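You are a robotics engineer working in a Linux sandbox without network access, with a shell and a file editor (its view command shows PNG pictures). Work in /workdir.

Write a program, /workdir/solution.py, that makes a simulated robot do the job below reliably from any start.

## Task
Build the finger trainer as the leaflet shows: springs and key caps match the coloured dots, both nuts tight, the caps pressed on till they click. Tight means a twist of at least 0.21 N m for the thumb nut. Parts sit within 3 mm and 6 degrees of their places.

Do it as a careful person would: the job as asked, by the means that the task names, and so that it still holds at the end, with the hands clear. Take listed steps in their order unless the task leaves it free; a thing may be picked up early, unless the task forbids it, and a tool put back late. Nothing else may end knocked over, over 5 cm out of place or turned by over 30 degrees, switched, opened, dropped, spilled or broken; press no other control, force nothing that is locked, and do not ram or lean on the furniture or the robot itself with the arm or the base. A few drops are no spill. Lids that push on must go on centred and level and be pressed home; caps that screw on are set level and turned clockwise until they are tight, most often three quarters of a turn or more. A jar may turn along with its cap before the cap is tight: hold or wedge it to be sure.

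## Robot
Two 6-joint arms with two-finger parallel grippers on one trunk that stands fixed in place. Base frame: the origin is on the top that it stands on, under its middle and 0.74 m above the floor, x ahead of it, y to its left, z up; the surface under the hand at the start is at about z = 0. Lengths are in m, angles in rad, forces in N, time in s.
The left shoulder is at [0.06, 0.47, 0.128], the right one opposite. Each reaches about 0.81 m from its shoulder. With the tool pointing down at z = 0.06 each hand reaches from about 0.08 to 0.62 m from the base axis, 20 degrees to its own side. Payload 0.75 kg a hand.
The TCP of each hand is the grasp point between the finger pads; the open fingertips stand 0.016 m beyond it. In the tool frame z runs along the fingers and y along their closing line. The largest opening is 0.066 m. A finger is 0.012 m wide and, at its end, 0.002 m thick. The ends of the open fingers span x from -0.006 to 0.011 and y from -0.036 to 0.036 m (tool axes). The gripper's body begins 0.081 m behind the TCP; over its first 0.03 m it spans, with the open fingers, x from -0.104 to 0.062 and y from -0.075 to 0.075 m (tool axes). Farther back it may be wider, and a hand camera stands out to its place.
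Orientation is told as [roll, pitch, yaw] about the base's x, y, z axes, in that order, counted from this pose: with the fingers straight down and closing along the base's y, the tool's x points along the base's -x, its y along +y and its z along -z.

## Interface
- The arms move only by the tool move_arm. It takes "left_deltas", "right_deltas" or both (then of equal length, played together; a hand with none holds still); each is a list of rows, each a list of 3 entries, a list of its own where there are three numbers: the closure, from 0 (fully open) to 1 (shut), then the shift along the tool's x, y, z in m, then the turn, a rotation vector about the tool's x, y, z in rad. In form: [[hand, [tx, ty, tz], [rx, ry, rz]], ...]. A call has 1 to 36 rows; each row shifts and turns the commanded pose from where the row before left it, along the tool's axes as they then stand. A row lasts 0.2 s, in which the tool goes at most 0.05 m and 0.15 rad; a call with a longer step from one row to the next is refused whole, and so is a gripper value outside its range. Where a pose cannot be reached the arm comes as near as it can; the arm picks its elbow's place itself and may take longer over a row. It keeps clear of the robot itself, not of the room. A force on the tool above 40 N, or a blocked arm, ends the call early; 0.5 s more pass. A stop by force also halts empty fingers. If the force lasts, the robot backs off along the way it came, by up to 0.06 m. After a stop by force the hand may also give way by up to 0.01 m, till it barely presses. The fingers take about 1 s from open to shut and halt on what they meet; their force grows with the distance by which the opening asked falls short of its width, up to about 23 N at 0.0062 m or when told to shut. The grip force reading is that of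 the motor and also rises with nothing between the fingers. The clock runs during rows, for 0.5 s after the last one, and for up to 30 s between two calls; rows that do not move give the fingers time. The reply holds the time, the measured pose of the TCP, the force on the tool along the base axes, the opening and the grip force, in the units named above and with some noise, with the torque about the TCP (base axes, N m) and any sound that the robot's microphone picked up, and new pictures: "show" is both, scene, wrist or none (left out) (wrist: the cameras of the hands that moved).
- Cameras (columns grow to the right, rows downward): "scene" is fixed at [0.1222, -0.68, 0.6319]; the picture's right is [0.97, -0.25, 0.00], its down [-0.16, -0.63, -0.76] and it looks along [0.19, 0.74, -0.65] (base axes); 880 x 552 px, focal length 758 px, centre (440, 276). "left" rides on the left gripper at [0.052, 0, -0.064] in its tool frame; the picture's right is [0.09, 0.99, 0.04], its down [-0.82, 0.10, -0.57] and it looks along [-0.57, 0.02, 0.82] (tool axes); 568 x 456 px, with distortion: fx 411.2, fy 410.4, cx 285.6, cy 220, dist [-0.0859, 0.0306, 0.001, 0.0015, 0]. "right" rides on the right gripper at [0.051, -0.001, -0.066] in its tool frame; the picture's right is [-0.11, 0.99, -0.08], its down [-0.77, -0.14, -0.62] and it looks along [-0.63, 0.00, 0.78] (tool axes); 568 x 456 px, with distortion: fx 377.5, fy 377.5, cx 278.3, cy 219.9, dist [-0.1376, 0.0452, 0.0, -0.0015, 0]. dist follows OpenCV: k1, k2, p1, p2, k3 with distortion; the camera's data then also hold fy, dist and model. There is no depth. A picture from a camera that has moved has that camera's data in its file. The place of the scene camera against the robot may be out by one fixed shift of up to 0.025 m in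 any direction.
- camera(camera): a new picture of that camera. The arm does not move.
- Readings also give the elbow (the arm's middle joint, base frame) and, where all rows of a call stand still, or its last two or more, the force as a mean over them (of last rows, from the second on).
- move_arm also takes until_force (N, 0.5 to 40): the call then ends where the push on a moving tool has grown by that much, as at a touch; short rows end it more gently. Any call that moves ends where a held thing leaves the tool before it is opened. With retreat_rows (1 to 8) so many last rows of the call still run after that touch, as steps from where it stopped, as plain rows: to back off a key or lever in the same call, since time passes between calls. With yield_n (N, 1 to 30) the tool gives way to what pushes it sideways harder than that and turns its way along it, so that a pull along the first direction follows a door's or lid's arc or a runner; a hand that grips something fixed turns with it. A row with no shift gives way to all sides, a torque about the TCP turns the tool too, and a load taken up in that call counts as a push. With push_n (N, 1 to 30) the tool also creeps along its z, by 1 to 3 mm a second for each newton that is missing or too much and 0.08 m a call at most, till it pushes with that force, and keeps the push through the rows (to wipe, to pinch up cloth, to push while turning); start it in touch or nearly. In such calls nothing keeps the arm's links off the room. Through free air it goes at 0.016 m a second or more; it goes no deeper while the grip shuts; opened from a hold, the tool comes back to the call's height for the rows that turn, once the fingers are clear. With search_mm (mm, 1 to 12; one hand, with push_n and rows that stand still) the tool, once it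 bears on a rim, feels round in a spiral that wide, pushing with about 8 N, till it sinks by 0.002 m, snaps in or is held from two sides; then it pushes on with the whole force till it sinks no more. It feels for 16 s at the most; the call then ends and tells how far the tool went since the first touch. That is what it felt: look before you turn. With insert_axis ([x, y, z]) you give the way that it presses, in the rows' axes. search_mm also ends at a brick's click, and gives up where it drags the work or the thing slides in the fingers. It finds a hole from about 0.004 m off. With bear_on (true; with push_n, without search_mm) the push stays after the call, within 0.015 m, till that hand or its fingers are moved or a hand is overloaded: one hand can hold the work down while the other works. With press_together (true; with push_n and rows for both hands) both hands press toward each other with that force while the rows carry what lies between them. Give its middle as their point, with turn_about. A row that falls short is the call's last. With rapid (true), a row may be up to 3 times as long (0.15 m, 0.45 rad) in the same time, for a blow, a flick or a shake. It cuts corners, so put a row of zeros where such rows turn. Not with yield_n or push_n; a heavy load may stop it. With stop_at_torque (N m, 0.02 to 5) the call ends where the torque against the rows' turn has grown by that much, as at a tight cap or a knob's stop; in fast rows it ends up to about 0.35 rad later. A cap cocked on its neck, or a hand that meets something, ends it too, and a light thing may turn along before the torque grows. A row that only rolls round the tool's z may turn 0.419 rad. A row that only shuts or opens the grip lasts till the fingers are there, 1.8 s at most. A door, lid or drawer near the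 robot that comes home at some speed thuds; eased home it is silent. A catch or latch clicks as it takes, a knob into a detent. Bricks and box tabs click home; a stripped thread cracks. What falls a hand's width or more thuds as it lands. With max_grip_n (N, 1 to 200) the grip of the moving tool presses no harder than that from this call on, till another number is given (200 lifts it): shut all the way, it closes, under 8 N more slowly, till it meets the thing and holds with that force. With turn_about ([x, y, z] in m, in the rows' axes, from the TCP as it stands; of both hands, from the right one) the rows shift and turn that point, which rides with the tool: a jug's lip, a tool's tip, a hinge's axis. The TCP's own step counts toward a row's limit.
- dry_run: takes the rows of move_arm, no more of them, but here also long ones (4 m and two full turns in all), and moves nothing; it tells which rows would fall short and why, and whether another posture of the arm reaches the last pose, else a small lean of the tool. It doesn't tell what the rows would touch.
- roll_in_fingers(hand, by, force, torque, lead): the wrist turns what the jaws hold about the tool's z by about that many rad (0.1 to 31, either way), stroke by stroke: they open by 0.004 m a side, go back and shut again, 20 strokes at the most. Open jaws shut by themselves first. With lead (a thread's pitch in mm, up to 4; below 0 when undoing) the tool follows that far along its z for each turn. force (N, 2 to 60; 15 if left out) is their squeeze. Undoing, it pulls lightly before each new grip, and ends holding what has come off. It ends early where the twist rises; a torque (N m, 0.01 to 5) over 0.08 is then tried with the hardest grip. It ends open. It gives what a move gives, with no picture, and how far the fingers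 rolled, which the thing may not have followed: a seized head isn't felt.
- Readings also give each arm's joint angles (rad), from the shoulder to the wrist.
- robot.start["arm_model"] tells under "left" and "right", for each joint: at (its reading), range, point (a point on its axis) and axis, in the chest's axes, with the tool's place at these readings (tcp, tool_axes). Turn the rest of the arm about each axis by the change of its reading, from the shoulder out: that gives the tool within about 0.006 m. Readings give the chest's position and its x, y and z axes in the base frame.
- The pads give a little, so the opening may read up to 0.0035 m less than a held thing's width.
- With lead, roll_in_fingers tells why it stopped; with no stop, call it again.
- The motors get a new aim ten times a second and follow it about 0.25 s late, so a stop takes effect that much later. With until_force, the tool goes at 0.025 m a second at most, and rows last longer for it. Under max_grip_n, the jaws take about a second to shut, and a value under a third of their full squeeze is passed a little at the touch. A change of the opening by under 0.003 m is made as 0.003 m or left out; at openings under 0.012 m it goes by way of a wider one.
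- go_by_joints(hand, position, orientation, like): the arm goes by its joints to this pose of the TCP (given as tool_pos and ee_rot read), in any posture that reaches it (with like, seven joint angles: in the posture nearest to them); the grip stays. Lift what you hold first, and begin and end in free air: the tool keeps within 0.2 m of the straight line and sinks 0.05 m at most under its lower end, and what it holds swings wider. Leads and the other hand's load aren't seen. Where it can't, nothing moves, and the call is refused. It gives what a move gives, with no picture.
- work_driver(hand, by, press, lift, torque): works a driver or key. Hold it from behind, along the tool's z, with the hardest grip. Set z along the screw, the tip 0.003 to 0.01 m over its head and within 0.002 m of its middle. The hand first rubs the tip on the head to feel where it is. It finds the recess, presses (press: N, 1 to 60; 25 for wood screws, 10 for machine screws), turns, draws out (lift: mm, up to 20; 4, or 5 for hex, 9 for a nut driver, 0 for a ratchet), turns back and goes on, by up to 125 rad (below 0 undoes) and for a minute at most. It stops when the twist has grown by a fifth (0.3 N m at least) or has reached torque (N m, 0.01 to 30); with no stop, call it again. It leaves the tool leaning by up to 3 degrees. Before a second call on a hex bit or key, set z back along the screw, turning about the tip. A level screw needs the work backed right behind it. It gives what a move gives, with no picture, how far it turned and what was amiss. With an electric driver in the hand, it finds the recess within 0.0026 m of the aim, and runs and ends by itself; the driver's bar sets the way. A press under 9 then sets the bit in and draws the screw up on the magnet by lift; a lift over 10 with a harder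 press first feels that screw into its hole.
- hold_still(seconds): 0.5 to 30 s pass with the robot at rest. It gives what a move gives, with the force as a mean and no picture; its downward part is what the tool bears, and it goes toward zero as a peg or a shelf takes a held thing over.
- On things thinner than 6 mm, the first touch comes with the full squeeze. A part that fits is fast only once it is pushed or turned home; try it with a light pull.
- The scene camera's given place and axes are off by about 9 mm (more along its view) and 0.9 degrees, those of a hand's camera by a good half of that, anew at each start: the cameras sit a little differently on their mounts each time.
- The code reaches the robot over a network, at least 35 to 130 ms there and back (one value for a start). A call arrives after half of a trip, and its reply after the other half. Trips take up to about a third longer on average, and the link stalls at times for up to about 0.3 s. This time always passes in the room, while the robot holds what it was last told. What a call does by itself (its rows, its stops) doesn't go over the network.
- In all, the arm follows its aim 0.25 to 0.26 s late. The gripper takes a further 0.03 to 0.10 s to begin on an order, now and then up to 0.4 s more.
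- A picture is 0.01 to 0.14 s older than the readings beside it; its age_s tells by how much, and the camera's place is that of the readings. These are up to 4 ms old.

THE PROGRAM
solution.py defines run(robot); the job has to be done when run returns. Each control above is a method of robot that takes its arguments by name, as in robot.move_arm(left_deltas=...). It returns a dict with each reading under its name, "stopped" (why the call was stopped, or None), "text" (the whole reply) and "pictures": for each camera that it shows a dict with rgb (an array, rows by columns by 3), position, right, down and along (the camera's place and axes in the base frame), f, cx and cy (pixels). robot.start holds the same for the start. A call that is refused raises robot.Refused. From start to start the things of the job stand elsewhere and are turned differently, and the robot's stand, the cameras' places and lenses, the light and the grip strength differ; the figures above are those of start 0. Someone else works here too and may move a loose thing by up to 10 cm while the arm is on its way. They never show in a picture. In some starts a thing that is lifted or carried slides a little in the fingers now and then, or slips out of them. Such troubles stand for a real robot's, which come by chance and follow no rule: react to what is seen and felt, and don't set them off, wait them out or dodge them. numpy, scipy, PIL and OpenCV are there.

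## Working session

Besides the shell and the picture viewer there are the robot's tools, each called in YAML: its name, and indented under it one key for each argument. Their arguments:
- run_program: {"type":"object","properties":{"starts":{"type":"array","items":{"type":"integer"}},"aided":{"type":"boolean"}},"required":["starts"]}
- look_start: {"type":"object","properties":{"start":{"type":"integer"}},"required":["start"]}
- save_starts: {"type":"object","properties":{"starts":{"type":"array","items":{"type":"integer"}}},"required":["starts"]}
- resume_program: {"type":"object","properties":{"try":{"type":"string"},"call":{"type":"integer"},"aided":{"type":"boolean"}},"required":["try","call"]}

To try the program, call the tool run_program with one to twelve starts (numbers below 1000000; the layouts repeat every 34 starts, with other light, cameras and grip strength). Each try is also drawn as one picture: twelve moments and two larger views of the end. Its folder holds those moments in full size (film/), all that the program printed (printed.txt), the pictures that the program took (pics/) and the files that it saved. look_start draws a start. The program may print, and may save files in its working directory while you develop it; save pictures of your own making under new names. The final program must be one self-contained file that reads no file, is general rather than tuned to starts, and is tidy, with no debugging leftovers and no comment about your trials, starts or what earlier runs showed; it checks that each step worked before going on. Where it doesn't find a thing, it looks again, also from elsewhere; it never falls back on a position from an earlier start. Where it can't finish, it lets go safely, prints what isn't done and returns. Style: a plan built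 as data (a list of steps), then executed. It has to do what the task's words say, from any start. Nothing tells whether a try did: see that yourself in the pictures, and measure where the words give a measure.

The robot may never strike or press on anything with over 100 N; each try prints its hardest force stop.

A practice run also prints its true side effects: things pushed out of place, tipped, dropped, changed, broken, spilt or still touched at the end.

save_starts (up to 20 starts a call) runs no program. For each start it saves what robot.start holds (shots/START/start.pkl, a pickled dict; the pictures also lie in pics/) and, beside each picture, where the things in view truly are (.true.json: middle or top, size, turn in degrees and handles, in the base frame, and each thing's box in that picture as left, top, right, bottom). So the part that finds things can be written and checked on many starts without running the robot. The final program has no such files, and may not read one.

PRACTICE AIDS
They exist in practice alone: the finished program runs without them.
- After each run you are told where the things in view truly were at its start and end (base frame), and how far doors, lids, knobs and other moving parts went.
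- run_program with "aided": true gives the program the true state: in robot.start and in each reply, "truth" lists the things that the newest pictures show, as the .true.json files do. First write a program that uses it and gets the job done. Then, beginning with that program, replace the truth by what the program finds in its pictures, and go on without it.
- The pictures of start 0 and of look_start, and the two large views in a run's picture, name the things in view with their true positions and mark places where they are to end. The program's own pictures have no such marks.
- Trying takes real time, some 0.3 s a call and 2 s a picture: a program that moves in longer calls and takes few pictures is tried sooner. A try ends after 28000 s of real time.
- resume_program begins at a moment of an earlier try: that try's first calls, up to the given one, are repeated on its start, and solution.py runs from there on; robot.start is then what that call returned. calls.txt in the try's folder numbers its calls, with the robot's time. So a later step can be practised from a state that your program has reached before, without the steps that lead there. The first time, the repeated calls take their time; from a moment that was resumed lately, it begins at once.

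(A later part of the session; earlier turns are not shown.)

```bash
cd /workdir && cat src/d_base.py src/e_shapes.py
```

```text
# ------------------------------------------------- the base and calibration

# The kit's drawing, at scale 1, in the base's frame: x along the dots, y toward the pegs, z up from its top.
DOTS = np.array([[32 * i, -12, 0] for i in range(-2, 3)]) * MM
PEGS = np.array([[-64, 11, 0], [-32, 26, 0], [0, 32, 0], [32, 28, 0], [64, 18, 0]]) * MM
STUDS = np.array([[-108, 22, 0], [108, 22, 0]]) * MM
PEG_HEIGHT, STUD_HEIGHT, BASE_THICKNESS = 8.7 * MM, 58.8 * MM, 18.3 * MM
PLATE_SEAT = np.array([0, 22, 35]) * MM
BASE_HALF = np.array([124.6, 54.55]) * MM

# How far an arm may be from what it reads: joint offsets, the camera's turn and shift, the mount's tilt and shift.
ARM_SPREAD = np.r_[np.array([1, 0.7, 1, 2.5, 1.5, 2.5]) * DEG, [0.006] * 3, [5 * MM] * 3, [0.006] * 2, [4 * MM] * 3]

# Lean away from the shoulder, lean to the side and spin of the line of sight (degrees), and its height.
CALIBRATION_LOOKS = [(40, -25, 10, 0.20), (15, -15, 90, 0.23), (-5, 0, 160, 0.21), (25, 10, 125, 0.24),
                     (40, 25, -10, 0.19), (15, 15, -90, 0.21), (20, -15, -125, 0.21), (0, 0, -160, 0.27)]


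def base_outline(scale, eye):
    x, y, z, corner = *BASE_HALF, -1.8 * MM, 16 * MM
    rim = [line((corner - x, -y, z), (x - corner, -y, z), count=30), line((x, corner - y, z), (x, y - corner, z)),
           line((x - corner, y, z), (corner - x, y, z), count=30), line((-x, y - corner, z), (-x, corner - y, z))]
    stud_tops = [circle(stud + STUD_HEIGHT * UP, 3.05 * MM) for stud in STUDS]
    outline = np.concatenate([circle(dot, 6.4 * MM, 1) for dot in DOTS]
                             + [circle(peg + PEG_HEIGHT * UP, 4.05 * MM, 1, 16) for peg in PEGS]
                             + [far_side(np.concatenate(rim + stud_tops), eye / scale)])
    outline[:, :3] *= scale
    return outline


def white_rings(view, height):
    """Places on a level plane at which the picture shows a thin bright ring, as around each coloured dot."""
    cell = 0.7 * MM
    middle = view.eye + view.pose[:3, 2] * (height - view.eye[2]) / view.pose[2, 2]
    plane = middle + lattice(np.arange(-0.22, 0.22, cell), np.arange(-0.22, 0.22, cell), [0])[:, :, 0]
    image = view.sample(view.project(plane), view.pixels.min(2))

    def beside(radius, angle):
        return np.roll(image, np.round(radius * MM / cell * np.r_[np.cos(angle), np.sin(angle)]).astype(int), (0, 1))

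    contrast = [np.max([beside(radius, angle) for radius in (4.9, 5.6, 6.3)], 0)
                - np.maximum(beside(2.5, angle), beside(8.8, angle)) for angle in np.arange(12) * np.pi / 6]
    return plane[tuple(peaks(np.sort(contrast, 0)[:4].mean(0), 15, 21)[:30].T)]


def find_base(view, height):
    """The base's pose and scale as one picture shows them if its top is at that height, or None."""
    rings, fits = white_rings(view, height), []
    for first, last in itertools.permutations(rings, 2):
        scale = length(last - first) / length(DOTS[-1] - DOTS[0])
        if 0.75 < scale < 1.3 and length(np.linspace(first, last, 5)[:, None] - rings).min(1).max() < 4 * MM:
            rotation = about_z(np.arctan2(*(last - first)[1::-1]))
            guess = frame(rotation, first - rotation @ DOTS[0] * scale)
            fit = fit_pose(functools.partial(base_outline, scale), guess, [0.06] * 3 + [0.005] * 3, [view],
                           (8, 8, 6, 6, 4, 3, 2, 2))
            fits.append((fit, scale))
    return max((found for found in fits if found[0].support > 0.55), key=lambda found: found[0].support, default=None)


def calibrate(arms, sightings):
    """Sets the arms' joint offsets and camera mounts so that all sightings agree.

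    Gives the base's pose and scale, and the disagreement that remains, in standard deviations.
    """
    _, first, first_scale = sightings[0]
    start = np.r_[first.pose[:2, 3], 0.023, np.arctan2(first.pose[1, 0], first.pose[0, 0]), first_scale, np.zeros(34)]
    spread = np.r_[1, 1, 0.006, 1, 1, ARM_SPREAD, ARM_SPREAD]
    noise = np.diag([0.003] * 3 + [0.0003] * 3) ** 2

    def unpack(x):
        settings = {arm: (own[:6], nudged(arm.given_mount, own[6:12]), arm.given_linkage.reseated(own[12:14], own[14:]))
                    for arm, own in zip(arms, x[5:].reshape(2, -1))}
        return frame(about_z(x[3]), x[:3]), x[4], settings

    def misfits(x):
        base, scale, settings = unpack(x)
        errors = [(x - start) / spread]
        for (view, fit, own_scale), weight in zip(sightings, weights):
            offsets, mount, linkage = settings[view.arm]
            seen = invert(view.pose) @ fit.pose
            seen[:3, 3] *= scale / own_scale
            errors.append(step_to(base, linkage.pose(view.read_joints + offsets) @ mount @ seen) @ weight)
        return np.concatenate(errors)

    weights = [np.linalg.cholesky(np.linalg.inv(np.linalg.inv(fit.information) + noise)) for _, fit, _ in sightings]
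    best = least_misfit(misfits, start)
    base, scale, settings = unpack(best)
    if len(sightings) > 15: log('cal', len(sightings), (best[:5] * 1e3).round(1), np.sqrt((misfits(best)[39:].reshape(-1, 6) ** 2).mean(0)))  # DEV
    for arm in arms:
        arm.offsets, arm.mount, arm.linkage = settings[arm]
    return base, scale, np.abs(misfits(best)).mean()


def calibrate_on_base(arms):
    """Shows the base to each hand camera from all round; gives its pose and scale, and the views."""
    sightings, base = [], None
    for arm in arms:
        known = [] if base is None else [base[:3, 3]]
        for spot in known + [np.array([x, y, 0.023]) for x in (0.28, 0.38, 0.2) for y in (0, -0.1, 0.1)]:
            view = arm.look(arm.viewpoint(spot, 0.28, 25 * DEG))
            if found := find_base(view, spot[2]):
                sightings.append((view, *found))
                break
        else:
            raise Trouble(f"the {arm.name} camera does not find the base")
        for outward, sideways, spin, height in CALIBRATION_LOOKS:
            base, _, _ = calibrate(arms, sightings)
            pose = arm.viewpoint(base[:3, 3], height, outward * DEG, -arm.side * sideways * DEG, -arm.side * spin * DEG)
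            if not arm.reaches(pose):
                log('  skipped')  # DEV
                continue
            view = arm.look(pose)
            if found := find_base(view, base[2, 3]):
                sightings.append((view, *found))
        base, scale, disagreement = calibrate(arms, sightings)
        log('disagreement', disagreement, len(sightings))  # DEV
        arm.go(arm.home)
        if disagreement > 2 or sum(view.arm is arm for view, _, _ in sightings) < 6:
            raise Trouble(f"the {arm.name} camera's views of the base do not agree")
    return base, scale, [view for view, _, _ in sightings]


# ------------------------------------------------------------------ shapes

def rectangle(half, z, sign=0, corner=0.0):
    x, y = half
    return np.concatenate([line((corner - x, -y, z), (x - corner, -y, z), sign, 30),
                           line((x, corner - y, z), (x, y - corner, z), sign),
                           line((x - corner, y, z), (corner - x, y, z), sign, 30),
                           line((-x, y - corner, z), (-x, corner - y, z), sign)])


def outside(*gaps):
    """Signed distance to a shape, from the gaps to it along axes at right angles."""
    return np.sqrt(sum(np.maximum(gap, 0) ** 2 for gap in gaps)) + np.minimum(functools.reduce(np.maximum, gaps), 0)


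class Turned:
    """A round part. Its profile lists height and radius from the foot up; holes gives the radius at each end."""

    def __init__(self, profile, holes, scale):
        self.profile = np.array(profile) * scale * MM
        self.holes = np.array(holes) * scale * MM
        self.height, self.radius = self.profile.max(0)
        self.walls = [(z0, z1, r0) for (z0, r0), (z1, r1) in zip(self.profile, self.profile[1:]) if r0 == r1]

    def distance(self, points):
        r, z = length(points[..., :2]), points[..., 2]
        return np.min([outside(r - max(r0, r1), np.maximum(z0 - z, z - z1))
                       for (z0, r0), (z1, r1) in zip(self.profile, self.profile[1:]) if z1 > z0], 0)

    def flanks(self, eye):
        pieces = []
        for (z0, z1, r), side in itertools.product(self.walls, (-1, 1)):
            if length(eye[:2]) > r + 0.2 * abs(eye[2]):
                spoke = about_z(side * np.arccos(r / length(eye[:2]))) @ unit(eye * (1, 1, 0)) * r
                count = int((z1 - z0) * length(unit(eye)[:2]) / (1.6 * MM))
                pieces.append(line(*[spoke + z0 * UP, spoke + z1 * UP][::side], count=count))
        return pieces

    def outline(self, eye):
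        closed = np.r_[[[0, 0]], self.profile, [[self.height, 0]]]
        rise, flare = unit(np.diff(closed, axis=0)).T
        pieces = self.flanks(eye)
        for i, (z, r) in enumerate(self.profile):
            if flare[i] * rise[i + 1] > rise[i] * flare[i + 1]:
                ring = circle(z * UP, r, count=int(r / (0.25 * MM)))
                sight = unit(eye - ring[:, :3])
                radial = np.sum(sight[:, :2] * ring[:, :2], 1) / r
                below, above = (rise[j] * radial - flare[j] * sight[:, 2] > 0 for j in (i, i + 1))
                sharp = rise[i] * rise[i + 1] + flare[i] * flare[i + 1] < 0.1
                pieces.append(ring[below | above if sharp else below ^ above])
        for z, hole, way in zip((0, self.height), self.holes, (-1, 1)):
            if hole and way * unit(eye - z * UP)[2] > 0.25:
                pieces.append(circle(z * UP, hole, count=int(hole / (0.25 * MM))))
        outline = np.concatenate(pieces)
        return outline[~behind(self.distance, outline[:, :3], eye, self.height)]


class Slab:
    """A flat box, with its origin in the middle of its underside and round holes as x, y and radius."""

    def __init__(self, size, scale, holes=(), corner=0):
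        self.half, self.height = np.array(size[:2]) * scale * MM / 2, size[2] * scale * MM
        self.holes, self.corner = np.reshape(holes, (-1, 3)) * scale * MM, corner * scale * MM
        self.radius = length(self.half)

    def distance(self, points):
        return outside(np.abs(points[..., 0]) - self.half[0], np.abs(points[..., 1]) - self.half[1],
                       np.abs(points[..., 2] - self.height / 2) - self.height / 2)

    def outline(self, eye):
        return np.concatenate([rectangle(self.half, self.height, corner=self.corner)]
                              + [circle((x, y, self.height), r) for x, y, r in self.holes])


def behind(distance, points, eye, depth):
    """Which points the eye cannot see, because a solid lies on the first stretch of the way to it."""
    way = points[:, None] + unit(eye - points)[:, None] * np.arange(2 * MM, depth, 2 * MM)[:, None]
    return distance(way).min(1) < -0.2 * MM


def kit_shapes(scale):
    plate_holes = np.r_[np.c_[PEGS[:, :2] / MM, [6.95] * 5], np.c_[STUDS[:, :2] / MM, [4.45] * 2]] - (0, 22, 0)
    return {
        "spring": Turned([(0, 8), (0.9, 8.9), (28.7, 8.9), (29.6, 8)], (7.1, 7.1), scale),
        "plunger": Turned([(0, 4), (2.2, 5.9), (9.2, 5.9), (9.2, 10.9), (12.4, 10.9), (12.4, 6), (33.5, 6),
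                           (35, 4.8), (35, 3.4), (42, 3.4), (43, 2.4)], (0, 0), scale),
        "spacer": Turned([(0, 9), (35, 9)], (4.3, 4.3), scale),
        "nut": Turned([(0, 7.9), (4.2, 7.9), (4.2, 13.2), (14.2, 13.2)], (4.2, 4.2), scale),
        "cap": Turned([(0, 11.9), (13.2, 11.9), (14, 11.2)], (3.6, 0), scale),
        "stud": Turned([(0, 4), (58.8, 4)], (0, 0), scale),
        "peg": Turned([(0, 6), (8.7, 6)], (0, 0), scale),
        "plate": Slab((244, 48, 6), scale, plate_holes),
        "rack": Slab((250, 30, 12), scale, [(50 * i, 0, 6.7) for i in range(-2, 3)]),
        "mat": Slab((546, 300, 10), scale, corner=16),
        "base": Slab((250, 110, 18.3), scale, corner=16),
    }
```

```bash
cd /workdir && cat src/f_world.py
```

```text
# ------------------------------------------------------ a model of the table

COLOURS = ("black", "blue", "green", "red", "yellow")
HUES = {"red": 355, "yellow": 45, "green": 120, "blue": 220}
KIT = ([(kind, colour) for kind in ("spring", "cap") for colour in COLOURS]
       + [("plunger", "plain")] * 5 + [("spacer", "plain")] * 2 + [("nut", "yellow")] * 2 + [("plate", "plain")])
LEAST_MERIT = {"spring": 0.45, "plunger": 0.42, "spacer": 0.42, "nut": 0.5, "cap": 0.58}
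STICK_HEIGHT, RACK_FLOOR = 12 * MM, 3 * MM
LEVEL_SPREAD = [1e-4, 1e-4, 0.03, 4 * MM, 4 * MM, 0.05 * MM]


@dataclass(eq=False)
class Thing:
    kind: str
    shape: object
    pose: np.ndarray
    colour: str = "plain"
    merit: float = 1.0

    @property
    def middle(self):
        return apply(self.pose, self.shape.height / 2 * UP)

    @property
    def size(self):
        """The radius of a ball around the middle that holds it."""
        return np.hypot(self.shape.radius, self.shape.height / 2)

    def distance(self, points):
        return self.shape.distance(apply(invert(self.pose), points))


def colour_name(rgb, ground):
    """Names a colour that was seen against a ground of the given brightness."""
    hue, saturation, value = cv2.cvtColor(np.float32([[rgb]]), cv2.COLOR_RGB2HSV)[0, 0]
    if saturation < 0.3:
        return "black" if value < 0.72 * ground else "plain"
    return min(HUES, key=lambda name: abs((HUES[name] - hue + 180) % 360 - 180))


def colours_at(points, views):
    """The median colour of the points, in each view that shows any."""
    seen = [view.sample(uv)[view.shows(uv)] for view in views for uv in [view.project(points)]]
    return [np.median(colours, 0) for colours in seen if len(colours)] or [np.zeros(3)]


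def colour_of(thing, views):
    colours = []
    for view in views:
        rim = apply(thing.pose, thing.shape.outline(apply(invert(thing.pose), view.eye))[:, :3])
        colours += colours_at(rim + 0.13 * (thing.middle - rim), [view])
    ground = colours_at(circle(thing.middle, thing.size + 10 * MM)[:, :3], views)
    thing.hsv = cv2.cvtColor(np.float32([[np.median(colours, 0)]]), cv2.COLOR_RGB2HSV)[0, 0] / (1, 1, np.median(ground, 0).max())  # DEV
    return colour_name(np.median(colours, 0), np.median(ground, 0).max())


def best_views(views, point, count=6):
    return sorted((view for view in views if view.shows(view.project(point))),
                  key=lambda view: length(view.eye - point))[:count]


def resting(shape, rotation, floor):
    """The pose of a round part that is turned so, has its middle over the origin and touches the floor."""
    z, r = shape.profile.T
    lowest = np.min((z - shape.height / 2) * rotation[2, 2] - r * length(rotation[2, :2]))
    return frame(rotation, (floor - lowest) * UP - rotation[:, 2] * shape.height / 2)


def toppled_turns(kind):
    """The ways in which a part may lie, or lean on something, when it does not stand level."""
    turns = [(tilt, yaw) for tilt in (55, 67, 79, 91, 103) for yaw in range(0, 360, 10)]
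    if kind != "plunger":
        turns = [(90, yaw) for yaw in range(0, 180, 10)]
        turns += [(tilt, yaw) for tilt in (22, 45, 68) for yaw in range(0, 360, 15)]
    return [about_z(yaw * DEG) @ about_y(tilt * DEG) for tilt, yaw in turns]


def end_for_end(part):
    return part.pose @ frame(about_y(np.pi), part.shape.height * UP)


def top_shade(shape, pose, views):
    """How bright the middle of a part's top is against the rest of that end: low for a hole, None if unseen."""
    top = shape.height * UP
    shades = [np.sum(colours_at(apply(pose, circle(top, 0.15 * shape.radius)[:, :3]), [view]))
              / (np.sum(colours_at(apply(pose, circle(top, 0.55 * shape.radius)[:, :3]), [view])) + 1)
              for view in views if unit(apply(invert(pose), view.eye) - top)[2] > 0.3]
    return np.median(shades) if shades else None


def turn_cap_right(cap, views):
    """A cap's outline is much the same either way up; its hole tells which end is the foot."""
    top, foot = (top_shade(cap.shape, pose, views) or 0.62 for pose in (cap.pose, end_for_end(cap)))
    cap.shade = top, foot  # DEV
    if top < foot:
        cap.pose = end_for_end(cap)


class World:
    """Where things are: the mat, the rack, the base, the loose parts and those already mounted."""

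    def __init__(self, base, scale):
        self.base, self.scale, self.shapes = base, scale, kit_shapes(scale)
        self.mat_top = base[2, 3] - self.shapes["base"].height
        self.table = self.mat_top - self.shapes["mat"].height
        self.mat = self.rack = None
        self.loose, self.mounted, self.fast, self.phantoms = [], {}, set(), []

    @property
    def parts(self):
        return self.loose + list(self.mounted.values())

    def on_base(self, point):
        """A pose on the base, from a point of the drawing."""
        return self.base @ frame(None, self.scale * np.asarray(point))

    @property
    def plate_is_on(self):
        return any(part.kind == "plate" for part in self.mounted.values())

    def outline(self, eye):
        """The base's outline, with the plate's once that is on."""
        plate = self.shapes["plate"].outline(eye) + np.pad(self.scale * PLATE_SEAT, (0, 4))
        return np.concatenate([base_outline(self.scale, eye)] + [plate] * self.plate_is_on)

    def dot_colours(self, views):
        """The colour of each dot, in the order of the pegs."""
        votes = collections.Counter()
        for (index, dot), view in itertools.product(enumerate(DOTS), views):
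            inside, ring = (colours_at(apply(self.on_base(dot), circle(0, radius * self.scale)[:, :3]), [view])[0]
                            for radius in (2 * MM, 5.6 * MM))
            votes[index, colour_name(inside, ring.max())] += 1
        log('dots', dict(votes))  # DEV
        return max(itertools.permutations(COLOURS), key=lambda order: sum(votes[pair] for pair in enumerate(order)))

    def move_base(self, base):
        base = nudged(self.base, step_to(self.base, base) * (0, 0, 1, 1, 1, 0))
        for part in self.mounted.values():
            part.pose = base @ invert(self.base) @ part.pose
        self.base = base

    def solids(self, *but):
        fixed = [("base", -BASE_THICKNESS * UP)] + [("stud", stud) for stud in STUDS] + [("peg", peg) for peg in PEGS]
        things = [Thing(kind, self.shapes[kind], self.on_base(point)) for kind, point in fixed]
        return [thing for thing in things + [self.mat, self.rack] + self.parts if thing and thing not in but]

    def hidden(self, *but):
        """A test for points that lie behind known things."""
        def test(points, eye):
            middle, reach = points.mean(0), np.ptp(points, axis=0).max() + 0.13
            near = [thing for thing in self.solids(self.mat, *but) if thing.distance(middle) < reach]
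            return behind(lambda way: np.min([np.ones(way.shape[:-1])] + [thing.distance(way) for thing in near], 0),
                          points, eye, 0.13)
        return test

    def edge_field(self, views):
        eyes = np.array([view.eye[:2] for view in views])
        return EdgeField(views, [*eyes.min(0) - 0.12, self.table], [*eyes.max(0) + 0.12, self.table + 0.09])

    def is_taken(self, thing):
        return any(other.distance(thing.middle) < 4 * MM for other in self.solids(thing))

    def candidates(self, edges, kind, poses, spread, count):
        """Things of a kind that the views seem to show, where nothing else is known to be."""
        shape, found = self.shapes[kind], []
        for _, pose in edges.search(shape.outline, poses, 8 * count):
            thing = Thing(kind, shape, pose)
            views = best_views(edges.views, thing.middle) if isinstance(shape, Turned) else edges.views
            if len(found) < count and len(views) > 1 and (kind == "mat" or not self.is_taken(thing)):
                fit = fit_pose(shape.outline, pose, spread, views, (4, 3, 2, 2))
                thing.pose = fit.pose
                thing.merit = fit.merit - 0.12 * sum(phantom.kind == kind and length(phantom.middle - thing.middle) < 6 * MM
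                                                     for phantom in self.phantoms)
                if isinstance(shape, Turned):
                    thing.colour = colour_of(thing, views)
                found.append(thing)
        return found

    def find_slab(self, edges, kind, floor, yaws):
        poses = [frame(about_z(yaw * DEG), floor * UP) for yaw in yaws]
        found = self.candidates(edges, kind, poses, LEVEL_SPREAD, 4)
        best = max(found, key=lambda thing: thing.merit, default=None)
        log('slab', kind, np.sort([t.merit for t in found])[::-1], best and best.middle * 1e3)  # DEV
        return best if best and best.merit > 0.25 else None

    def find_base_again(self, edges):
        poses = [frame(about_z(yaw * DEG) @ self.base[:3, :3], self.base[2, 3] * UP) for yaw in np.arange(-60, 61, 1.5)]
        guesses = [self.base] + [pose for _, pose in edges.search(self.outline, poses, 3)]
        fit = max((fit_pose(self.outline, guess, LEVEL_SPREAD, best_views(edges.views, guess[:3, 3]))
                   for guess in guesses), key=lambda fit: fit.support)
        log('base again', step_to(self.base, fit.pose) * 1e3, fit.support)  # DEV
        if fit.support < 0.25:
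            raise Trouble("the base is not to be seen")
        self.move_base(fit.pose)

    def is_still_there(self, thing, views):
        views = best_views(views, thing.middle)
        return fit_pose(thing.shape.outline, thing.pose, [0.01] * 3 + [1 * MM] * 3, views, (4, 3, 2, 2)).merit > 0.7 * thing.merit

    def update(self, views):
        """Forgets what is no longer in its place, and looks for whatever is missing."""
        edges = self.edge_field(views)
        self.find_base_again(edges)
        self.loose = [part for part in self.loose if self.is_still_there(part, views)]
        self.mat = self.mat or self.find_slab(edges, "mat", self.table, np.arange(70, 110, 0.6))
        if not self.mat:
            raise Trouble("the mat is not to be seen")
        self.rack = None
        self.rack = self.find_slab(edges, "rack", self.mat_top, np.arange(54, 126, 1.2))
        self.find_parts(edges)

    def missing(self):
        known = [(part.kind, part.colour) for part in self.parts]
        return collections.Counter(KIT) - collections.Counter(known)

    def find_parts(self, edges):
        """Adds the missing parts that the views show: those that stand first, then those that lie."""
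        if self.missing()["plate", "plain"]:
            plate = self.find_slab(edges, "plate", self.mat_top + self.scale * STICK_HEIGHT, np.arange(0, 360, 1.5))
            self.loose += [plate] if plate and plate.merit > 0.55 else []
        for standing in (True, False):
            spread = [0.005, 0.005, 0.001, 2 * MM, 2 * MM, 0.3 * MM] if standing else [0.1, 0.1, 0.001, 2 * MM, 2 * MM, 2 * MM]
            found = []
            for kind in sorted({kind for kind, _ in self.missing()} - {"plate"}):
                floors = [self.table, self.mat_top]
                if kind == "plunger":
                    floors.append(self.mat_top + RACK_FLOOR if standing else np.mean(floors))
                for floor in floors:
                    poses = [resting(self.shapes[kind], rotation, floor)
                             for rotation in ([np.eye(3)] if standing else toppled_turns(kind))]
                    found += self.candidates(edges, kind, poses, spread, 14)
            self.rejected = []  # DEV
            for thing in sorted(found, key=lambda thing: -thing.merit):
                wanted = self.missing()[thing.kind, thing.colour] and not self.is_taken(thing)
                if wanted and thing.merit > (LEAST_MERIT[thing.kind] if standing else 0.33):
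                    self.loose.append(thing)
                    if thing.kind == "cap":
                        turn_cap_right(thing, best_views(edges.views, thing.middle))
                elif not self.is_taken(thing) and (thing.kind, thing.colour) in KIT:  # DEV
                    self.rejected.append(thing)  # DEV
```

```bash
cd /workdir && cat src/g_grasps.py
```

```text
# ------------------------------------------------------------------ grasps

PAD = np.array([3.3, 0, 9.5]) * MM
GRIP_HEIGHT = {"spring": 22, "plunger": 25, "spacer": 27, "nut": 9.5, "cap": 9, "plate": 2.5}
REVERSIBLE = ("spring", "spacer")
HOVER = 0.045
RELAY_COST, MOST_COST = 2.5, 40.0

# The gripper's rail, camera, housing and wrist, as boxes in the tool's frame.
HAND_BOXES = np.array([[(-23, -78, -100), (23, 78, -74)], [(38, -14, -100), (63, 14, -72)],
                       [(-104, -24, -135), (-23, 24, -92)], [(-40, -35, -235), (40, 35, -100)]]) * MM


@dataclass
class Move:
    """One arm takes a part from its start to a target, with a grasp: the tool's pose in the part's frame."""
    arm: Arm
    start: np.ndarray
    grasp: np.ndarray
    opening: float
    target: np.ndarray
    cost: float


def grip_width(thing):
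    if isinstance(thing.shape, Slab):
        return 2 * thing.shape.half[1]
    return 2 * max(thing.shape.walls, key=lambda wall: wall[1] - wall[0])[2]


@functools.lru_cache(None)
def hand_points(opening):
    points = []
    for side in (-1, 1):
        corners = finger_corners(opening, side)
        for first, last, count in zip(corners, corners[1:], (9, 3, 2)):
            for section in np.linspace(first, last, count, endpoint=False):
                for a, b in zip(section, np.roll(section, 1, 0)):
                    points += list(np.linspace(a, b, int(length(b - a) / (9 * MM)) + 1, endpoint=False))
    for low, high in HAND_BOXES:
        grid = lattice(*(np.linspace(a, b, int((b - a) / (16 * MM)) + 2) for a, b in zip(low, high)))
        points += list(grid[np.any((grid == low) | (grid == high), -1)])
    return np.array(points)


def crowding(world, poses, opening, part):
    """For each tool pose, a cost that grows as the hand comes near anything but the part."""
    local = hand_points(round(opening, 4))
    points = poses[:, None, :3, 3] + np.einsum("nij,pj->npi", poses[:, :3, :3], local)
    margins = np.minimum(0.1 * (FINGER[0, 0] - local[:, 2]), 10 * MM)
    gaps = [np.min(points[..., 2] - margins, 1) - world.table + 3 * MM]
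    rows, columns = np.nonzero(points[..., 2] < world.table + 0.135)
    points, margins = points[rows, columns], margins[columns]

    def least(chosen, values):
        result = np.ones(len(poses))
        np.minimum.at(result, rows[chosen], values)
        return result

    for thing in world.solids(part):
        flat = isinstance(thing.shape, Slab)
        near = np.nonzero(points[:, 2] < thing.middle[2] + (thing.shape.height if flat else thing.size) + 0.025)[0]
        near = near[length(points[near] - thing.middle) < thing.size + 0.025]
        gaps.append(least(near, thing.distance(points[near]) - margins[near]) + (3 * MM if flat else -3 * MM))
    gaps = np.array(gaps)
    cost = np.sum(np.exp(-gaps / (3 * MM)), 0) + 10 * np.clip(1 - gaps[0] / (3 * MM), 0, None)

    # What stands around the mat is not modelled, so the hand would rather not reach out there low down.
    beyond = np.minimum(world.mat.distance(np.c_[points[:, :2], np.full(len(points), world.mat_top)]) - 12 * MM,
                        length(points[:, :2] - poses[rows, :2, 3]) - 20 * MM)
    intrusion = np.minimum(beyond, world.table + 0.125 - points[:, 2])
    return cost + 2 * np.tanh(np.maximum(-least(slice(None), -intrusion), 0) / 0.03)


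def pose_costs(world, arm, poses, opening, part):
    """What it costs to work at each tool pose, coming down on it from above."""
    raised = frame(None, HOVER * UP) @ poses
    costs = np.full(poses.shape[:-2], np.inf)
    able = arm.reaches(poses) & arm.reaches(raised, 0.004) & (poses[..., 2, 2] < -0.15)
    if able.any():
        q = arm.linkage.joints(poses[able])
        costs[able] = (crowding(world, poses[able], opening, part) + 0.02 * q[:, 5] ** 2 + 0.1 * q[:, 3] ** 2
                       + np.exp(-arm.linkage.spare_reach(poses[able]) / 0.012) + np.arccos(-poses[able][:, 2, 2] * 0.9999) ** 2)
    return costs


def spins(part):
    """The turns about its axis that leave a part as it is."""
    angles = np.arange(0, 360, 10) if isinstance(part.shape, Turned) else [0]
    return np.array([frame(about_z(angle * DEG)) for angle in angles])


def grasps_of(world, part, toppled):
    """Grasps that pitch the hand about its closing line; a spin of the part gives the others."""
    pitches = np.r_[-170:-80:15, -80:81:5, 95:171:15] if toppled else np.arange(-40, 41, 10)
    grasps = [frame(about_y(pitch * DEG) @ DOWN, GRIP_HEIGHT[part.kind] * world.scale * MM * UP)
              @ frame(None, -PAD - (abs(pitch) > 35) * 2.5 * MM * UP) for pitch in pitches]
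    if part.kind == "plate":
        grasps += [frame(about_z(np.pi)) @ grasp for grasp in grasps]
    return np.array(grasps)


def relay_poses(world, part, toppled):
    """Poses on free spots between the arms, at which a part can change hands or be gripped anew."""
    spots = lattice(np.arange(0.12, 0.5, 0.005), np.arange(-0.25, 0.25, 0.005), [world.mat_top]).reshape(-1, 3)
    inside = -outside(*(np.abs(apply(invert(world.mat.pose), spots)[:, :2]) - world.mat.shape.half).T)
    room = np.min([thing.distance(spots + 8 * MM * UP) for thing in world.solids(part, world.mat)], 0)
    merit = np.minimum(np.minimum(room, np.abs(inside) + 12 * MM), 0.04) - 0.08 * np.abs(spots[:, 1])
    rotations = [np.eye(3)]
    if toppled:
        tilt = (103 if part.kind == "plunger" else 90) * DEG
        rotations += [about_z(yaw * DEG) @ about_y(tilt) for yaw in range(0, 360, 60)]
    poses = []
    for _ in range(2):
        best = merit.argmax()
        floor = world.mat_top if inside[best] > 0 else world.table
        poses += [shifted(resting(part.shape, rotation, floor), spots[best] * (1, 1, 0)) for rotation in rotations]
        merit[length(spots - spots[best]) < 0.12] = -1
    return poses


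def next_move(world, arms, part, seat):
    """The first of the moves that bring a part to its seat at the least cost."""
    toppled = part.pose[2, 2] < 0.9
    grasps, turns = grasps_of(world, part, toppled), spins(part)
    width = grip_width(part)

    def costs_at(pose, room):
        tools = pose @ turns[None] @ grasps[:, None]
        return np.array([pose_costs(world, arm, tools, width + room, part) for arm in arms])

    starts = [part.pose] + [end_for_end(part)] * int(toppled and part.kind in REVERSIBLE)
    ways = list(itertools.product(starts, (12 * MM, 6 * MM)))
    picks = np.array([costs_at(pose, room) + 0.6 * (room < 10 * MM) for pose, room in ways])
    targets, drops = [seat], [costs_at(seat, 7 * MM).min(2)]
    sight = unit(PAD - arms[0].mount[:3, 3])
    drops[0] += 0.8 * (np.abs(grasps[:, 2, :3] @ sight) > np.cos(19 * DEG))  # seen end on, a slide would not show
    if np.min(picks.min((0, 3)) + drops[0]) > picks.min() + RELAY_COST:
        relays = relay_poses(world, part, toppled)
        there = np.array([costs_at(pose, 12 * MM).min(2) for pose in relays])
        onward = np.min(there + drops[0], (1, 2))
        onward = np.minimum(onward, np.min(np.min(there[:, None] + there, (2, 3)) + RELAY_COST + onward, 1))
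        targets += relays
        drops += list(there + RELAY_COST + onward[:, None, None])
    totals = picks[:, None] + np.array(drops)[..., None]
    way, target, arm, grasp, spin = np.unravel_index(totals.argmin(), totals.shape)
    pose, room = ways[way]
    return Move(arms[arm], pose @ turns[spin], grasps[grasp], width + room, targets[target], totals.min())
```

```bash
cd /workdir && cat src/h_skills.py src/z_main.py; cat dev/m2.py dev/tail.py
```

```text
# ------------------------------------------------------------------ skills

SURVEY = np.array([(x, y * side) for side in (-1, 1) for row, y in enumerate((0.31, 0.18, 0.05))
                   for x in (0.24, 0.33, 0.42, 0.50)[::(-1) ** row]])
SURVEY_HEIGHT, TRAVEL_HEIGHT = 0.26, 0.165
TOUCH = 3.0


@dataclass(eq=False)
class Seat:
    """Where a part belongs in the drawing, and how far above that it meets what it slips onto."""
    kind: str
    colour: str
    point: np.ndarray
    entry: float


@dataclass
class Load:
    """A part in a hand, with its pose in the tool's frame."""
    arm: Arm
    part: Thing
    held: np.ndarray

    @property
    def foot(self):
        return self.held[:3, 3]


def variations(pose, *steps):
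    """The pose first, then the pose nudged by each combination of steps; a step is an axis of six and its values."""
    moves = [[value * np.eye(6)[axis] for value in sorted(values, key=abs)] for axis, values in steps]
    return [nudged(pose, np.sum(combination, 0)) for combination in itertools.product(*moves)]


class Builder:
    """The robot, what it knows of the table, and what it can do there."""

    def __init__(self, robot):
        self.arms = [Arm(robot, name) for name in ("left", "right")]
        self.world = self.busy = self.load = None

    def use(self, arm):
        """Only one arm is over the work at a time."""
        if self.busy not in (None, arm):
            self.travel(self.busy, self.busy.home)
        self.busy = arm

    def route(self, arm, goal):
        height = self.world.table + TRAVEL_HEIGHT
        if not arm.command_known:
            arm.go(shifted(arm.pose, max(height - arm.pose[2, 3], 0) * UP), free=False)
            arm.regain_command()
        low = [pose for pose in (arm.pose, goal) if pose[2, 3] < height - 5 * MM]
        return [shifted(pose, (height - pose[2, 3]) * UP) for pose in low] + [goal]

    def travel(self, arm, goal):
        if not arm.go(*self.route(arm, goal)):
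            raise Trouble(f"the {arm.name} arm was stopped on its way")

    def look_from(self, arm, pose):
        self.use(arm)
        return arm.look(*self.route(arm, pose))

    def look_down(self, x, y):
        arm = self.arms[int(y < 0)]
        camera = frame(about_z(0.1 * arm.side - np.pi / 2) @ about_x(np.pi), (x, y, self.world.table + SURVEY_HEIGHT))
        arm.closure = 0
        return self.look_from(arm, camera @ invert(arm.mount))

    def calibrate(self):
        for arm in self.arms:
            arm.regain_command()
        self.arms[1].go(self.arms[1].home)
        self.world = World(*calibrate_on_base(self.arms))

    def survey(self, spots=SURVEY):
        edges = self.world.edge_field([self.look_down(x, y) for x, y in spots])
        if not self.world.mat:
            self.world.find_furniture(edges)
        self.world.find_parts(edges)
        log('SURVEY', len(spots), 'missing', dict(self.world.missing()))  # DEV

    def lose(self, part):
        self.world.loose.remove(part)
        self.load = None

    def sight_base(self, view):
        """Takes the base's place from the view, if that shows it."""
        world = self.world
        fit = fit_pose(functools.partial(base_outline, world.scale), world.base, [0.002, 0.002, 0.01, 1.5 * MM, 1.5 * MM, 0.5 * MM],
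                       [view], (8, 6, 4, 3, 2), world.hidden())
        log('  base', step_to(world.base, fit.pose) * 1e3, round(fit.support, 2), fit.points)  # DEV
        if fit.support > 0.55 and fit.points > 40:
            world.move_base(nudged(world.base, step_to(world.base, fit.pose) * (0, 0, 1, 1, 1, 0)))

    def pick(self, part, move):
        arm, world = move.arm, self.world
        arm.closure = 1 - move.opening / WIDEST
        view = self.look_from(arm, shifted(move.start @ move.grasp, 0.02 * UP) @ frame(None, -0.03 * UP))
        spread = [0.002] * 3 + [1.5 * MM, 1.5 * MM, 0.1 * MM] if move.start[2, 2] > 0.99 else [0.02] * 3 + [1 * MM] * 3
        fit = fit_pose(part.shape.outline, move.start, spread, [view], (8, 6, 4, 3, 3), world.hidden(part))
        log('  hover', step_to(move.start, fit.pose) * 1e3, round(fit.support, 2), round(fit.weakest, 2), fit.points)  # DEV
        show(view, part.shape, fit.pose)  # DEV
        if fit.support < 0.35:
            self.lose(part)
            raise Trouble(f"the {part.kind} is not where it was")
        part.pose = fit.pose
        tool = part.pose @ move.grasp
        arm.go(shifted(tool, 0.025 * UP), shifted(tool, 0.014 * UP), stride=0.015)
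        arm.lower(tool, PAD, 0, 2.6 * MM)
        arm.set_opening(0)
        log('  gripped', arm.opening, round(grip_width(part), 4), arm.reply[arm.name + '_grasp_force'], step_to(tool, arm.pose) * 1e3)  # DEV
        if abs(arm.opening + 1.2 * MM - grip_width(part)) > 3 * MM:
            arm.set_opening(move.opening)
            self.lose(part)
            raise Trouble(f"the fingers missed the {part.kind}")
        held = invert(move.grasp)
        held[[0, 2], 3] = (invert(arm.pose) @ part.pose)[[0, 2], 3]
        self.load = Load(arm, part, held)
        arm.go(shifted(arm.pose, 0.02 * UP), stride=0.01)

    def sight_load(self, view):
        """Sees how the part sits between the fingers, where it may have slid."""
        arm, part, held = self.load.arm, self.load.part, self.load.held
        if arm.opening < grip_width(part) - 5 * MM:
            self.lose(part)
            raise Trouble(f"the {part.kind} slipped out of the fingers")
        tool = view.pose @ invert(arm.mount)
        pads = tool @ frame(None, PAD)
        slides = variations(pads, (1, np.arange(-2, 3) * 0.13), (3, np.arange(-1, 2) * 2.5 * MM), (5, np.arange(-1, 3) * 2.5 * MM))
        fit = best_fit(part.shape.outline, [slid @ shifted(held, -PAD) for slid in slides],
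                       [0.01, 0.03, 0.01, 1 * MM, 1 * MM, 0.6 * MM], [view])
        log('  in hand', step_to(tool @ held, fit.pose) * 1e3, round(fit.support, 2), round(fit.weakest, 2), fit.points, arm.opening)  # DEV
        show(view, part.shape, fit.pose)  # DEV
        part.pose, self.load.held = fit.pose, invert(tool) @ fit.pose

    def place(self, target_now, entry):
        """Lowers the load till it rests at its target. Where it lands on a rim, it is lifted and aimed a little aside."""
        world, load, arm = self.world, self.load, self.load.arm
        turns = spins(load.part)
        spin = turns[pose_costs(world, arm, target_now() @ turns @ invert(load.held), grip_width(load.part) + 7 * MM, load.part).argmin()]
        offsets = lattice(np.arange(-14, 15), np.arange(-14, 15), [0])[:, :, 0] * 0.25 * MM
        odds = (1 + (length(offsets) / MM) ** 2) ** -2
        for attempt in range(10):
            hover = shifted(target_now() @ spin @ invert(load.held), (entry + 0.035) * UP)
            view = arm.look(hover) if attempt else self.look_from(arm, hover)
            self.sight_load(view)
            if entry and load.part.kind != "plate":
                self.sight_base(view)
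            tool = target_now() @ spin @ invert(load.held)
            goal = shifted(tool, offsets.reshape(-1, 3)[ndimage.gaussian_filter(odds, 2).argmax()])
            arm.go(shifted(goal, (entry + 0.016) * UP), stride=0.012)
            limit = arm.lower(goal, load.foot, entry + 3 * MM) + TOUCH
            if arm.lower(goal, load.foot, entry - 4 * MM, 1.8 * MM, limit=limit) < limit:
                if arm.lower(goal, load.foot, 4 * MM, 4 * MM, 0.8 * MM, limit + 3) < limit + 3:
                    arm.lower(goal, load.foot, -4 * MM, 1.8 * MM, 0.8 * MM, limit)
            miss = apply(arm.pose, load.foot) - apply(tool, load.foot)
            log('  landed', miss * 1e3, round(limit, 1), arm.push)  # DEV
            if miss[2] < 2.5 * MM:
                return tool
            odds *= 1 - 0.8 * np.exp(-(length(offsets[..., :2] - miss[:2]) / MM) ** 4)
        raise Trouble(f"the {load.part.kind} does not go into its place")

    def let_go(self):
        arm, part = self.load.arm, self.load.part
        part.pose = arm.pose @ self.load.held
        arm.set_opening(grip_width(part) + 7 * MM)
        self.load = None
        arm.go(shifted(arm.pose, 0.03 * UP), stride=0.012, free=False)
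        return part

    def confirm(self, part, target):
        arm = self.busy
        part.pose = target
        arm.closure = 0
        view = self.look_from(arm, arm.viewpoint(part.middle, 0.16, 35 * DEG))
        fit = fit_pose(part.shape.outline, target, [0.02] * 3 + [1 * MM] * 3, [view], (6, 4, 3, 2), self.world.hidden(part))
        log('  placed', step_to(target, fit.pose) * 1e3, round(fit.support, 2), round(fit.weakest, 2), fit.points)  # DEV
        show(view, part.shape, fit.pose)  # DEV
        if fit.support < 0.35:
            self.lose(part)
            raise Trouble(f"the {part.kind} did not stay where it was put")

    def find(self, seat):
        world = self.world
        for spots in (None, SURVEY):
            if spots is not None:
                self.survey(spots)
            if parts := [part for part in world.loose if (part.kind, part.colour) == (seat.kind, seat.colour)]:
                return min(parts, key=lambda part: length(part.middle - world.on_base(seat.point)[:3, 3]))
        raise Trouble(f"no {seat.kind} is to be seen")

    def fetch(self, seat):
        world = self.world
        part, target = self.find(seat), world.on_base(seat.point)
        for _ in range(4):
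            move = next_move(world, self.arms, part, target)
            log('MOVE', seat.kind, seat.colour, move.arm.name, part.middle * 1e3, 'tilt', round(np.degrees(angle_between(part.pose[:3, 2], UP))), 'pitch', round(np.degrees(np.arctan2(-move.grasp[0, 2], -move.grasp[2, 2]))), 'cost', round(move.cost, 1), '' if move.target is target else move.target[:3, 3])  # DEV
            self.pick(part, move)
            if move.target is target:
                return
            self.place(lambda: move.target, 0)
            self.confirm(self.let_go(), move.target)
        raise Trouble(f"no hand gets the {part.kind} to its place")

    def mount(self, seat):
        world = self.world
        self.fetch(seat)
        self.place(lambda: world.on_base(seat.point), seat.entry * world.scale)
        part = self.let_go()
        self.confirm(part, world.on_base(seat.point))
        world.loose.remove(part)
        world.mounted[seat] = part


def run(robot):
    b = Builder(robot)
    b.calibrate()
    b.survey()
    checkpoint(b)
    seats = ([Seat("spring", c, p, PEG_HEIGHT) for c, p in zip(COLOURS, PEGS)] + [Seat("plunger", "plain", p + 0.0208 * UP, 0.0092) for p in PEGS]
             + [Seat("spacer", "plain", p, STUD_HEIGHT) for p in STUDS] + [Seat("plate", "plain", np.array([0, 0.022, 0.035]), 0.0238)])
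    for seat in seats:
        for _ in range(3):
            try:
                b.mount(seat)
                break
            except Trouble as e:
                log('TROUBLE', e)
                if b.load: return
    b.travel(b.busy, b.busy.home)
    checkpoint(b)
def land(b, seat, floor):
    world, load, arm = b.world, b.load, b.load.arm
    entry = seat.entry * world.scale; target_now = lambda: world.on_base(seat.point)
    turns = spins(load.part)
    spin = turns[pose_costs(world, arm, target_now() @ turns @ invert(load.held), grip_width(load.part) + 7 * MM, load.part).argmin()]
    view = b.look_from(arm, shifted(target_now() @ spin @ invert(load.held), (entry + 0.035) * UP))
    b.sight_load(view); b.sight_base(view)
    goal = target_now() @ spin @ invert(load.held)
    arm.go(shifted(goal, (entry + 0.016) * UP), stride=0.012)
    limit = arm.lower(goal, load.foot, entry + 3 * MM) + TOUCH
    arm.lower(goal, load.foot, floor, 1.8 * MM, limit=limit)
    return goal

def state(arm, goal, foot):
    r = arm.reply
    log('  at', (apply(arm.pose, foot) - apply(goal, foot)) * 1e3, round(arm.joints[5], 2), r[arm.name + '_ft_force'], r[arm.name + '_moment'], arm.opening)



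def truth(arm):
    log('    truth', [(t['name'][-4:], t['centre'], t['yaw']) for t in arm.reply.get('truth', []) if 'nut' in t['name'] or 'base' in t['name'] or 'green key' in t['name']])

def screw(b, part, seat, steps):
    w = b.world; arm = b.busy; SW = 2.85; ZERO = np.zeros(3); opening = grip_width(part) + 12 * MM
    def tool_over():
        q = arm.linkage.joints(frame(DOWN, [*part.pose[:2, 3], part.pose[2, 3] + 20 * MM]))
        q[5] = -SW + arm.offsets[5]
        return arm.linkage.pose(q)
    def sight(view):
        fit = fit_pose(part.shape.outline, part.pose, [0.002] * 3 + [1.5 * MM, 1.5 * MM, 0.3 * MM], [view], (12, 8, 6, 4, 3, 3))
        part.pose = fit.pose; show(view, part.shape, fit.pose)
        log('  nut', (fit.pose - w.on_base(seat.point))[:3, 3] * 1e3, 'off', (fit.pose - arm.pose)[:2, 3] * 1e3, round(fit.support, 2))
    arm.closure = 1 - opening / WIDEST
    sight(b.look_from(arm, shifted(tool_over(), 0.035 * UP)))
    tool = tool_over(); arm.go(shifted(tool, 0.022 * UP), stride=0.012); arm.lower(tool, PAD * UP, 0, 2.6 * MM)
    for k in range(10):
        arm.set_opening(0); arm.press(1.1 * MM)
        done = arm.roll(SW - arm.read_joints[5], 0.4 if k < 5 else 0.12, stop_at_torque=0.15); state(arm, tool, ZERO)
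        if not done: break
        arm.set_opening(opening)
        arm.roll(-SW - arm.read_joints[5], rest=1, show='wrist'); truth(arm); part.pose = shifted(part.pose, -1.15 * MM * UP); sight(arm.look())
    arm.press(4 * MM); state(arm, tool, ZERO)
    for k in range(8):
        if arm.push > 9: break
        arm.press(2 * MM); state(arm, tool, ZERO)
    for k in range(steps):
        arm.roll(0.025, **({'show': 'wrist'} if k % 6 == 5 else {})); state(arm, tool, ZERO)
        if k % 6 == 5: truth(arm)
    arm.press(-4 * MM); state(arm, tool, ZERO); arm.set_opening(opening); state(arm, tool, ZERO); sight(arm.look())
    arm.go(shifted(arm.pose, 0.03 * UP), stride=0.012, free=False)

def run(robot):
    b = restore(robot, BLOB); w = b.world; w.shapes = kit_shapes(w.scale)
    for p in w.parts: p.shape = w.shapes[p.kind]
    seat = Seat("nut", "yellow", STUDS[0] + 0.041 * UP, 0.0178); start = Seat("nut", "yellow", STUDS[0] + 0.0493 * UP, 0.0095)
    b.mount(start)
    screw(b, w.mounted[start], seat, 36)
    arm = b.busy; arm.closure = 0
    b.sight_base(b.look_from(arm, arm.viewpoint(w.base[:3, 3], 0.22, 5 * DEG)))
    checkpoint(b)


import pickle as _pk, traceback as _tb, time as _tm
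np.set_printoptions(suppress=True, linewidth=220, precision=2)
_REC = []
def log(*a):
    with open('log.txt', 'a') as f: print('[%d %.0f]' % (len(_REC) - 1, _REC[-1][2].get('clock', -1) if _REC and isinstance(_REC[-1][2], dict) else 0), *a, file=f)
def _slim(o):
    o = dict(o); o['pictures'] = {c: {k: (cv2.imencode('.png', np.asarray(v, np.uint8))[1] if k == 'rgb' else v) for k, v in p.items()} for c, p in (o.get('pictures') or {}).items()}
    return o
class _Recorder:
    def __init__(s, r): s._r = r; s.start = r.start; s.Refused = r.Refused; _REC.append(('start', {}, _slim(r.start)))
    def __getattr__(s, n):
        def call(**kw):
            try: o = getattr(s._r, n)(**kw)
            except s.Refused as e: _REC.append((n, kw, str(e))); log('REFUSED', n, e); raise
            _REC.append((n, kw, _slim(o)))
            if o.get('stopped'): log('STOPPED', o['stopped'])
            for l in o['text'].splitlines():
                if 'sound' in l or 'heard' in l: log('SOUND', l)
            return o
        return call
_IMS = []
def show(v, shape, pose, size=200):
    p = apply(pose, shape.height / 2 * UP); u = v.project(p); k = size / 2 / (max(.026, shape.radius * .5) * v.focal[0] / length(p - v.eye))
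    M = np.array([[k, 0, size / 2 - k * u[0]], [0, k, size / 2 - k * u[1]]]); im = cv2.warpAffine(v.pixels, M, (size, size), flags=cv2.INTER_CUBIC).clip(0, 255).astype(np.uint8)
    uv = v.project(apply(pose, shape.outline(apply(invert(pose), v.eye))[:, :3]))
    for u in uv[v.shows(uv)] @ M[:, :2].T + M[:, 2]: cv2.circle(im, tuple(np.round(u).astype(int).tolist()), 0, (255, 0, 255), 1)
    cv2.putText(im, str(len(_REC) - 1), (2, 14), 0, .45, (255, 0, 0)); _IMS.append((len(_REC) - 1, im))
_CLASSES = ('Builder', 'Arm', 'Linkage', 'World', 'Thing', 'Turned', 'Slab', 'Seat', 'Load')
def _flat(x, memo):
    if type(x).__name__ in _CLASSES:
        if id(x) not in memo:
            memo[id(x)] = None; memo[id(x)] = (type(x).__name__, {k: _flat(_slim(v) if k == 'reply' else v, memo) for k, v in vars(x).items() if k not in ('robot', 'rejected')})
        return ('@', id(x))
    if isinstance(x, (list, tuple, set)): return type(x)(_flat(y, memo) for y in x)
    if type(x) is dict: return {_flat(k, memo): _flat(v, memo) for k, v in x.items()}
    return None if isinstance(x, View) else x
def checkpoint(b):
    memo = {}; _pk.dump((_flat(b, memo), memo), open('ck%d.pkl' % (len(_REC) - 1), 'wb')); log('CHECKPOINT')
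def restore(robot, blob):
    import base64, zlib
    root, memo = _pk.loads(zlib.decompress(base64.b64decode(blob)))
    made = {k: object.__new__(globals()[v[0]]) for k, v in memo.items()}
    def un(x):
        if isinstance(x, tuple) and len(x) == 2 and isinstance(x[0], str) and x[0] == '@': return made[x[1]]
        if isinstance(x, (list, tuple, set)): return type(x)(un(y) for y in x)
        return {un(k): un(v) for k, v in x.items()} if type(x) is dict else x
    for k, v in memo.items(): vars(made[k]).update(un(v[1]))
    b = un(root)
    for a in b.arms: a.robot = robot; a.reply['pictures'] = {}
    return b
_run = run
def run(robot):
    try: _run(_Recorder(robot))
    except Exception: log(_tb.format_exc()); print(_tb.format_exc()[-600:])
    finally: log('cpu', _tm.process_time()); _pk.dump(_REC, open('rec.pkl', 'wb')); _pk.dump(_IMS, open('ims.pkl', 'wb'))
```

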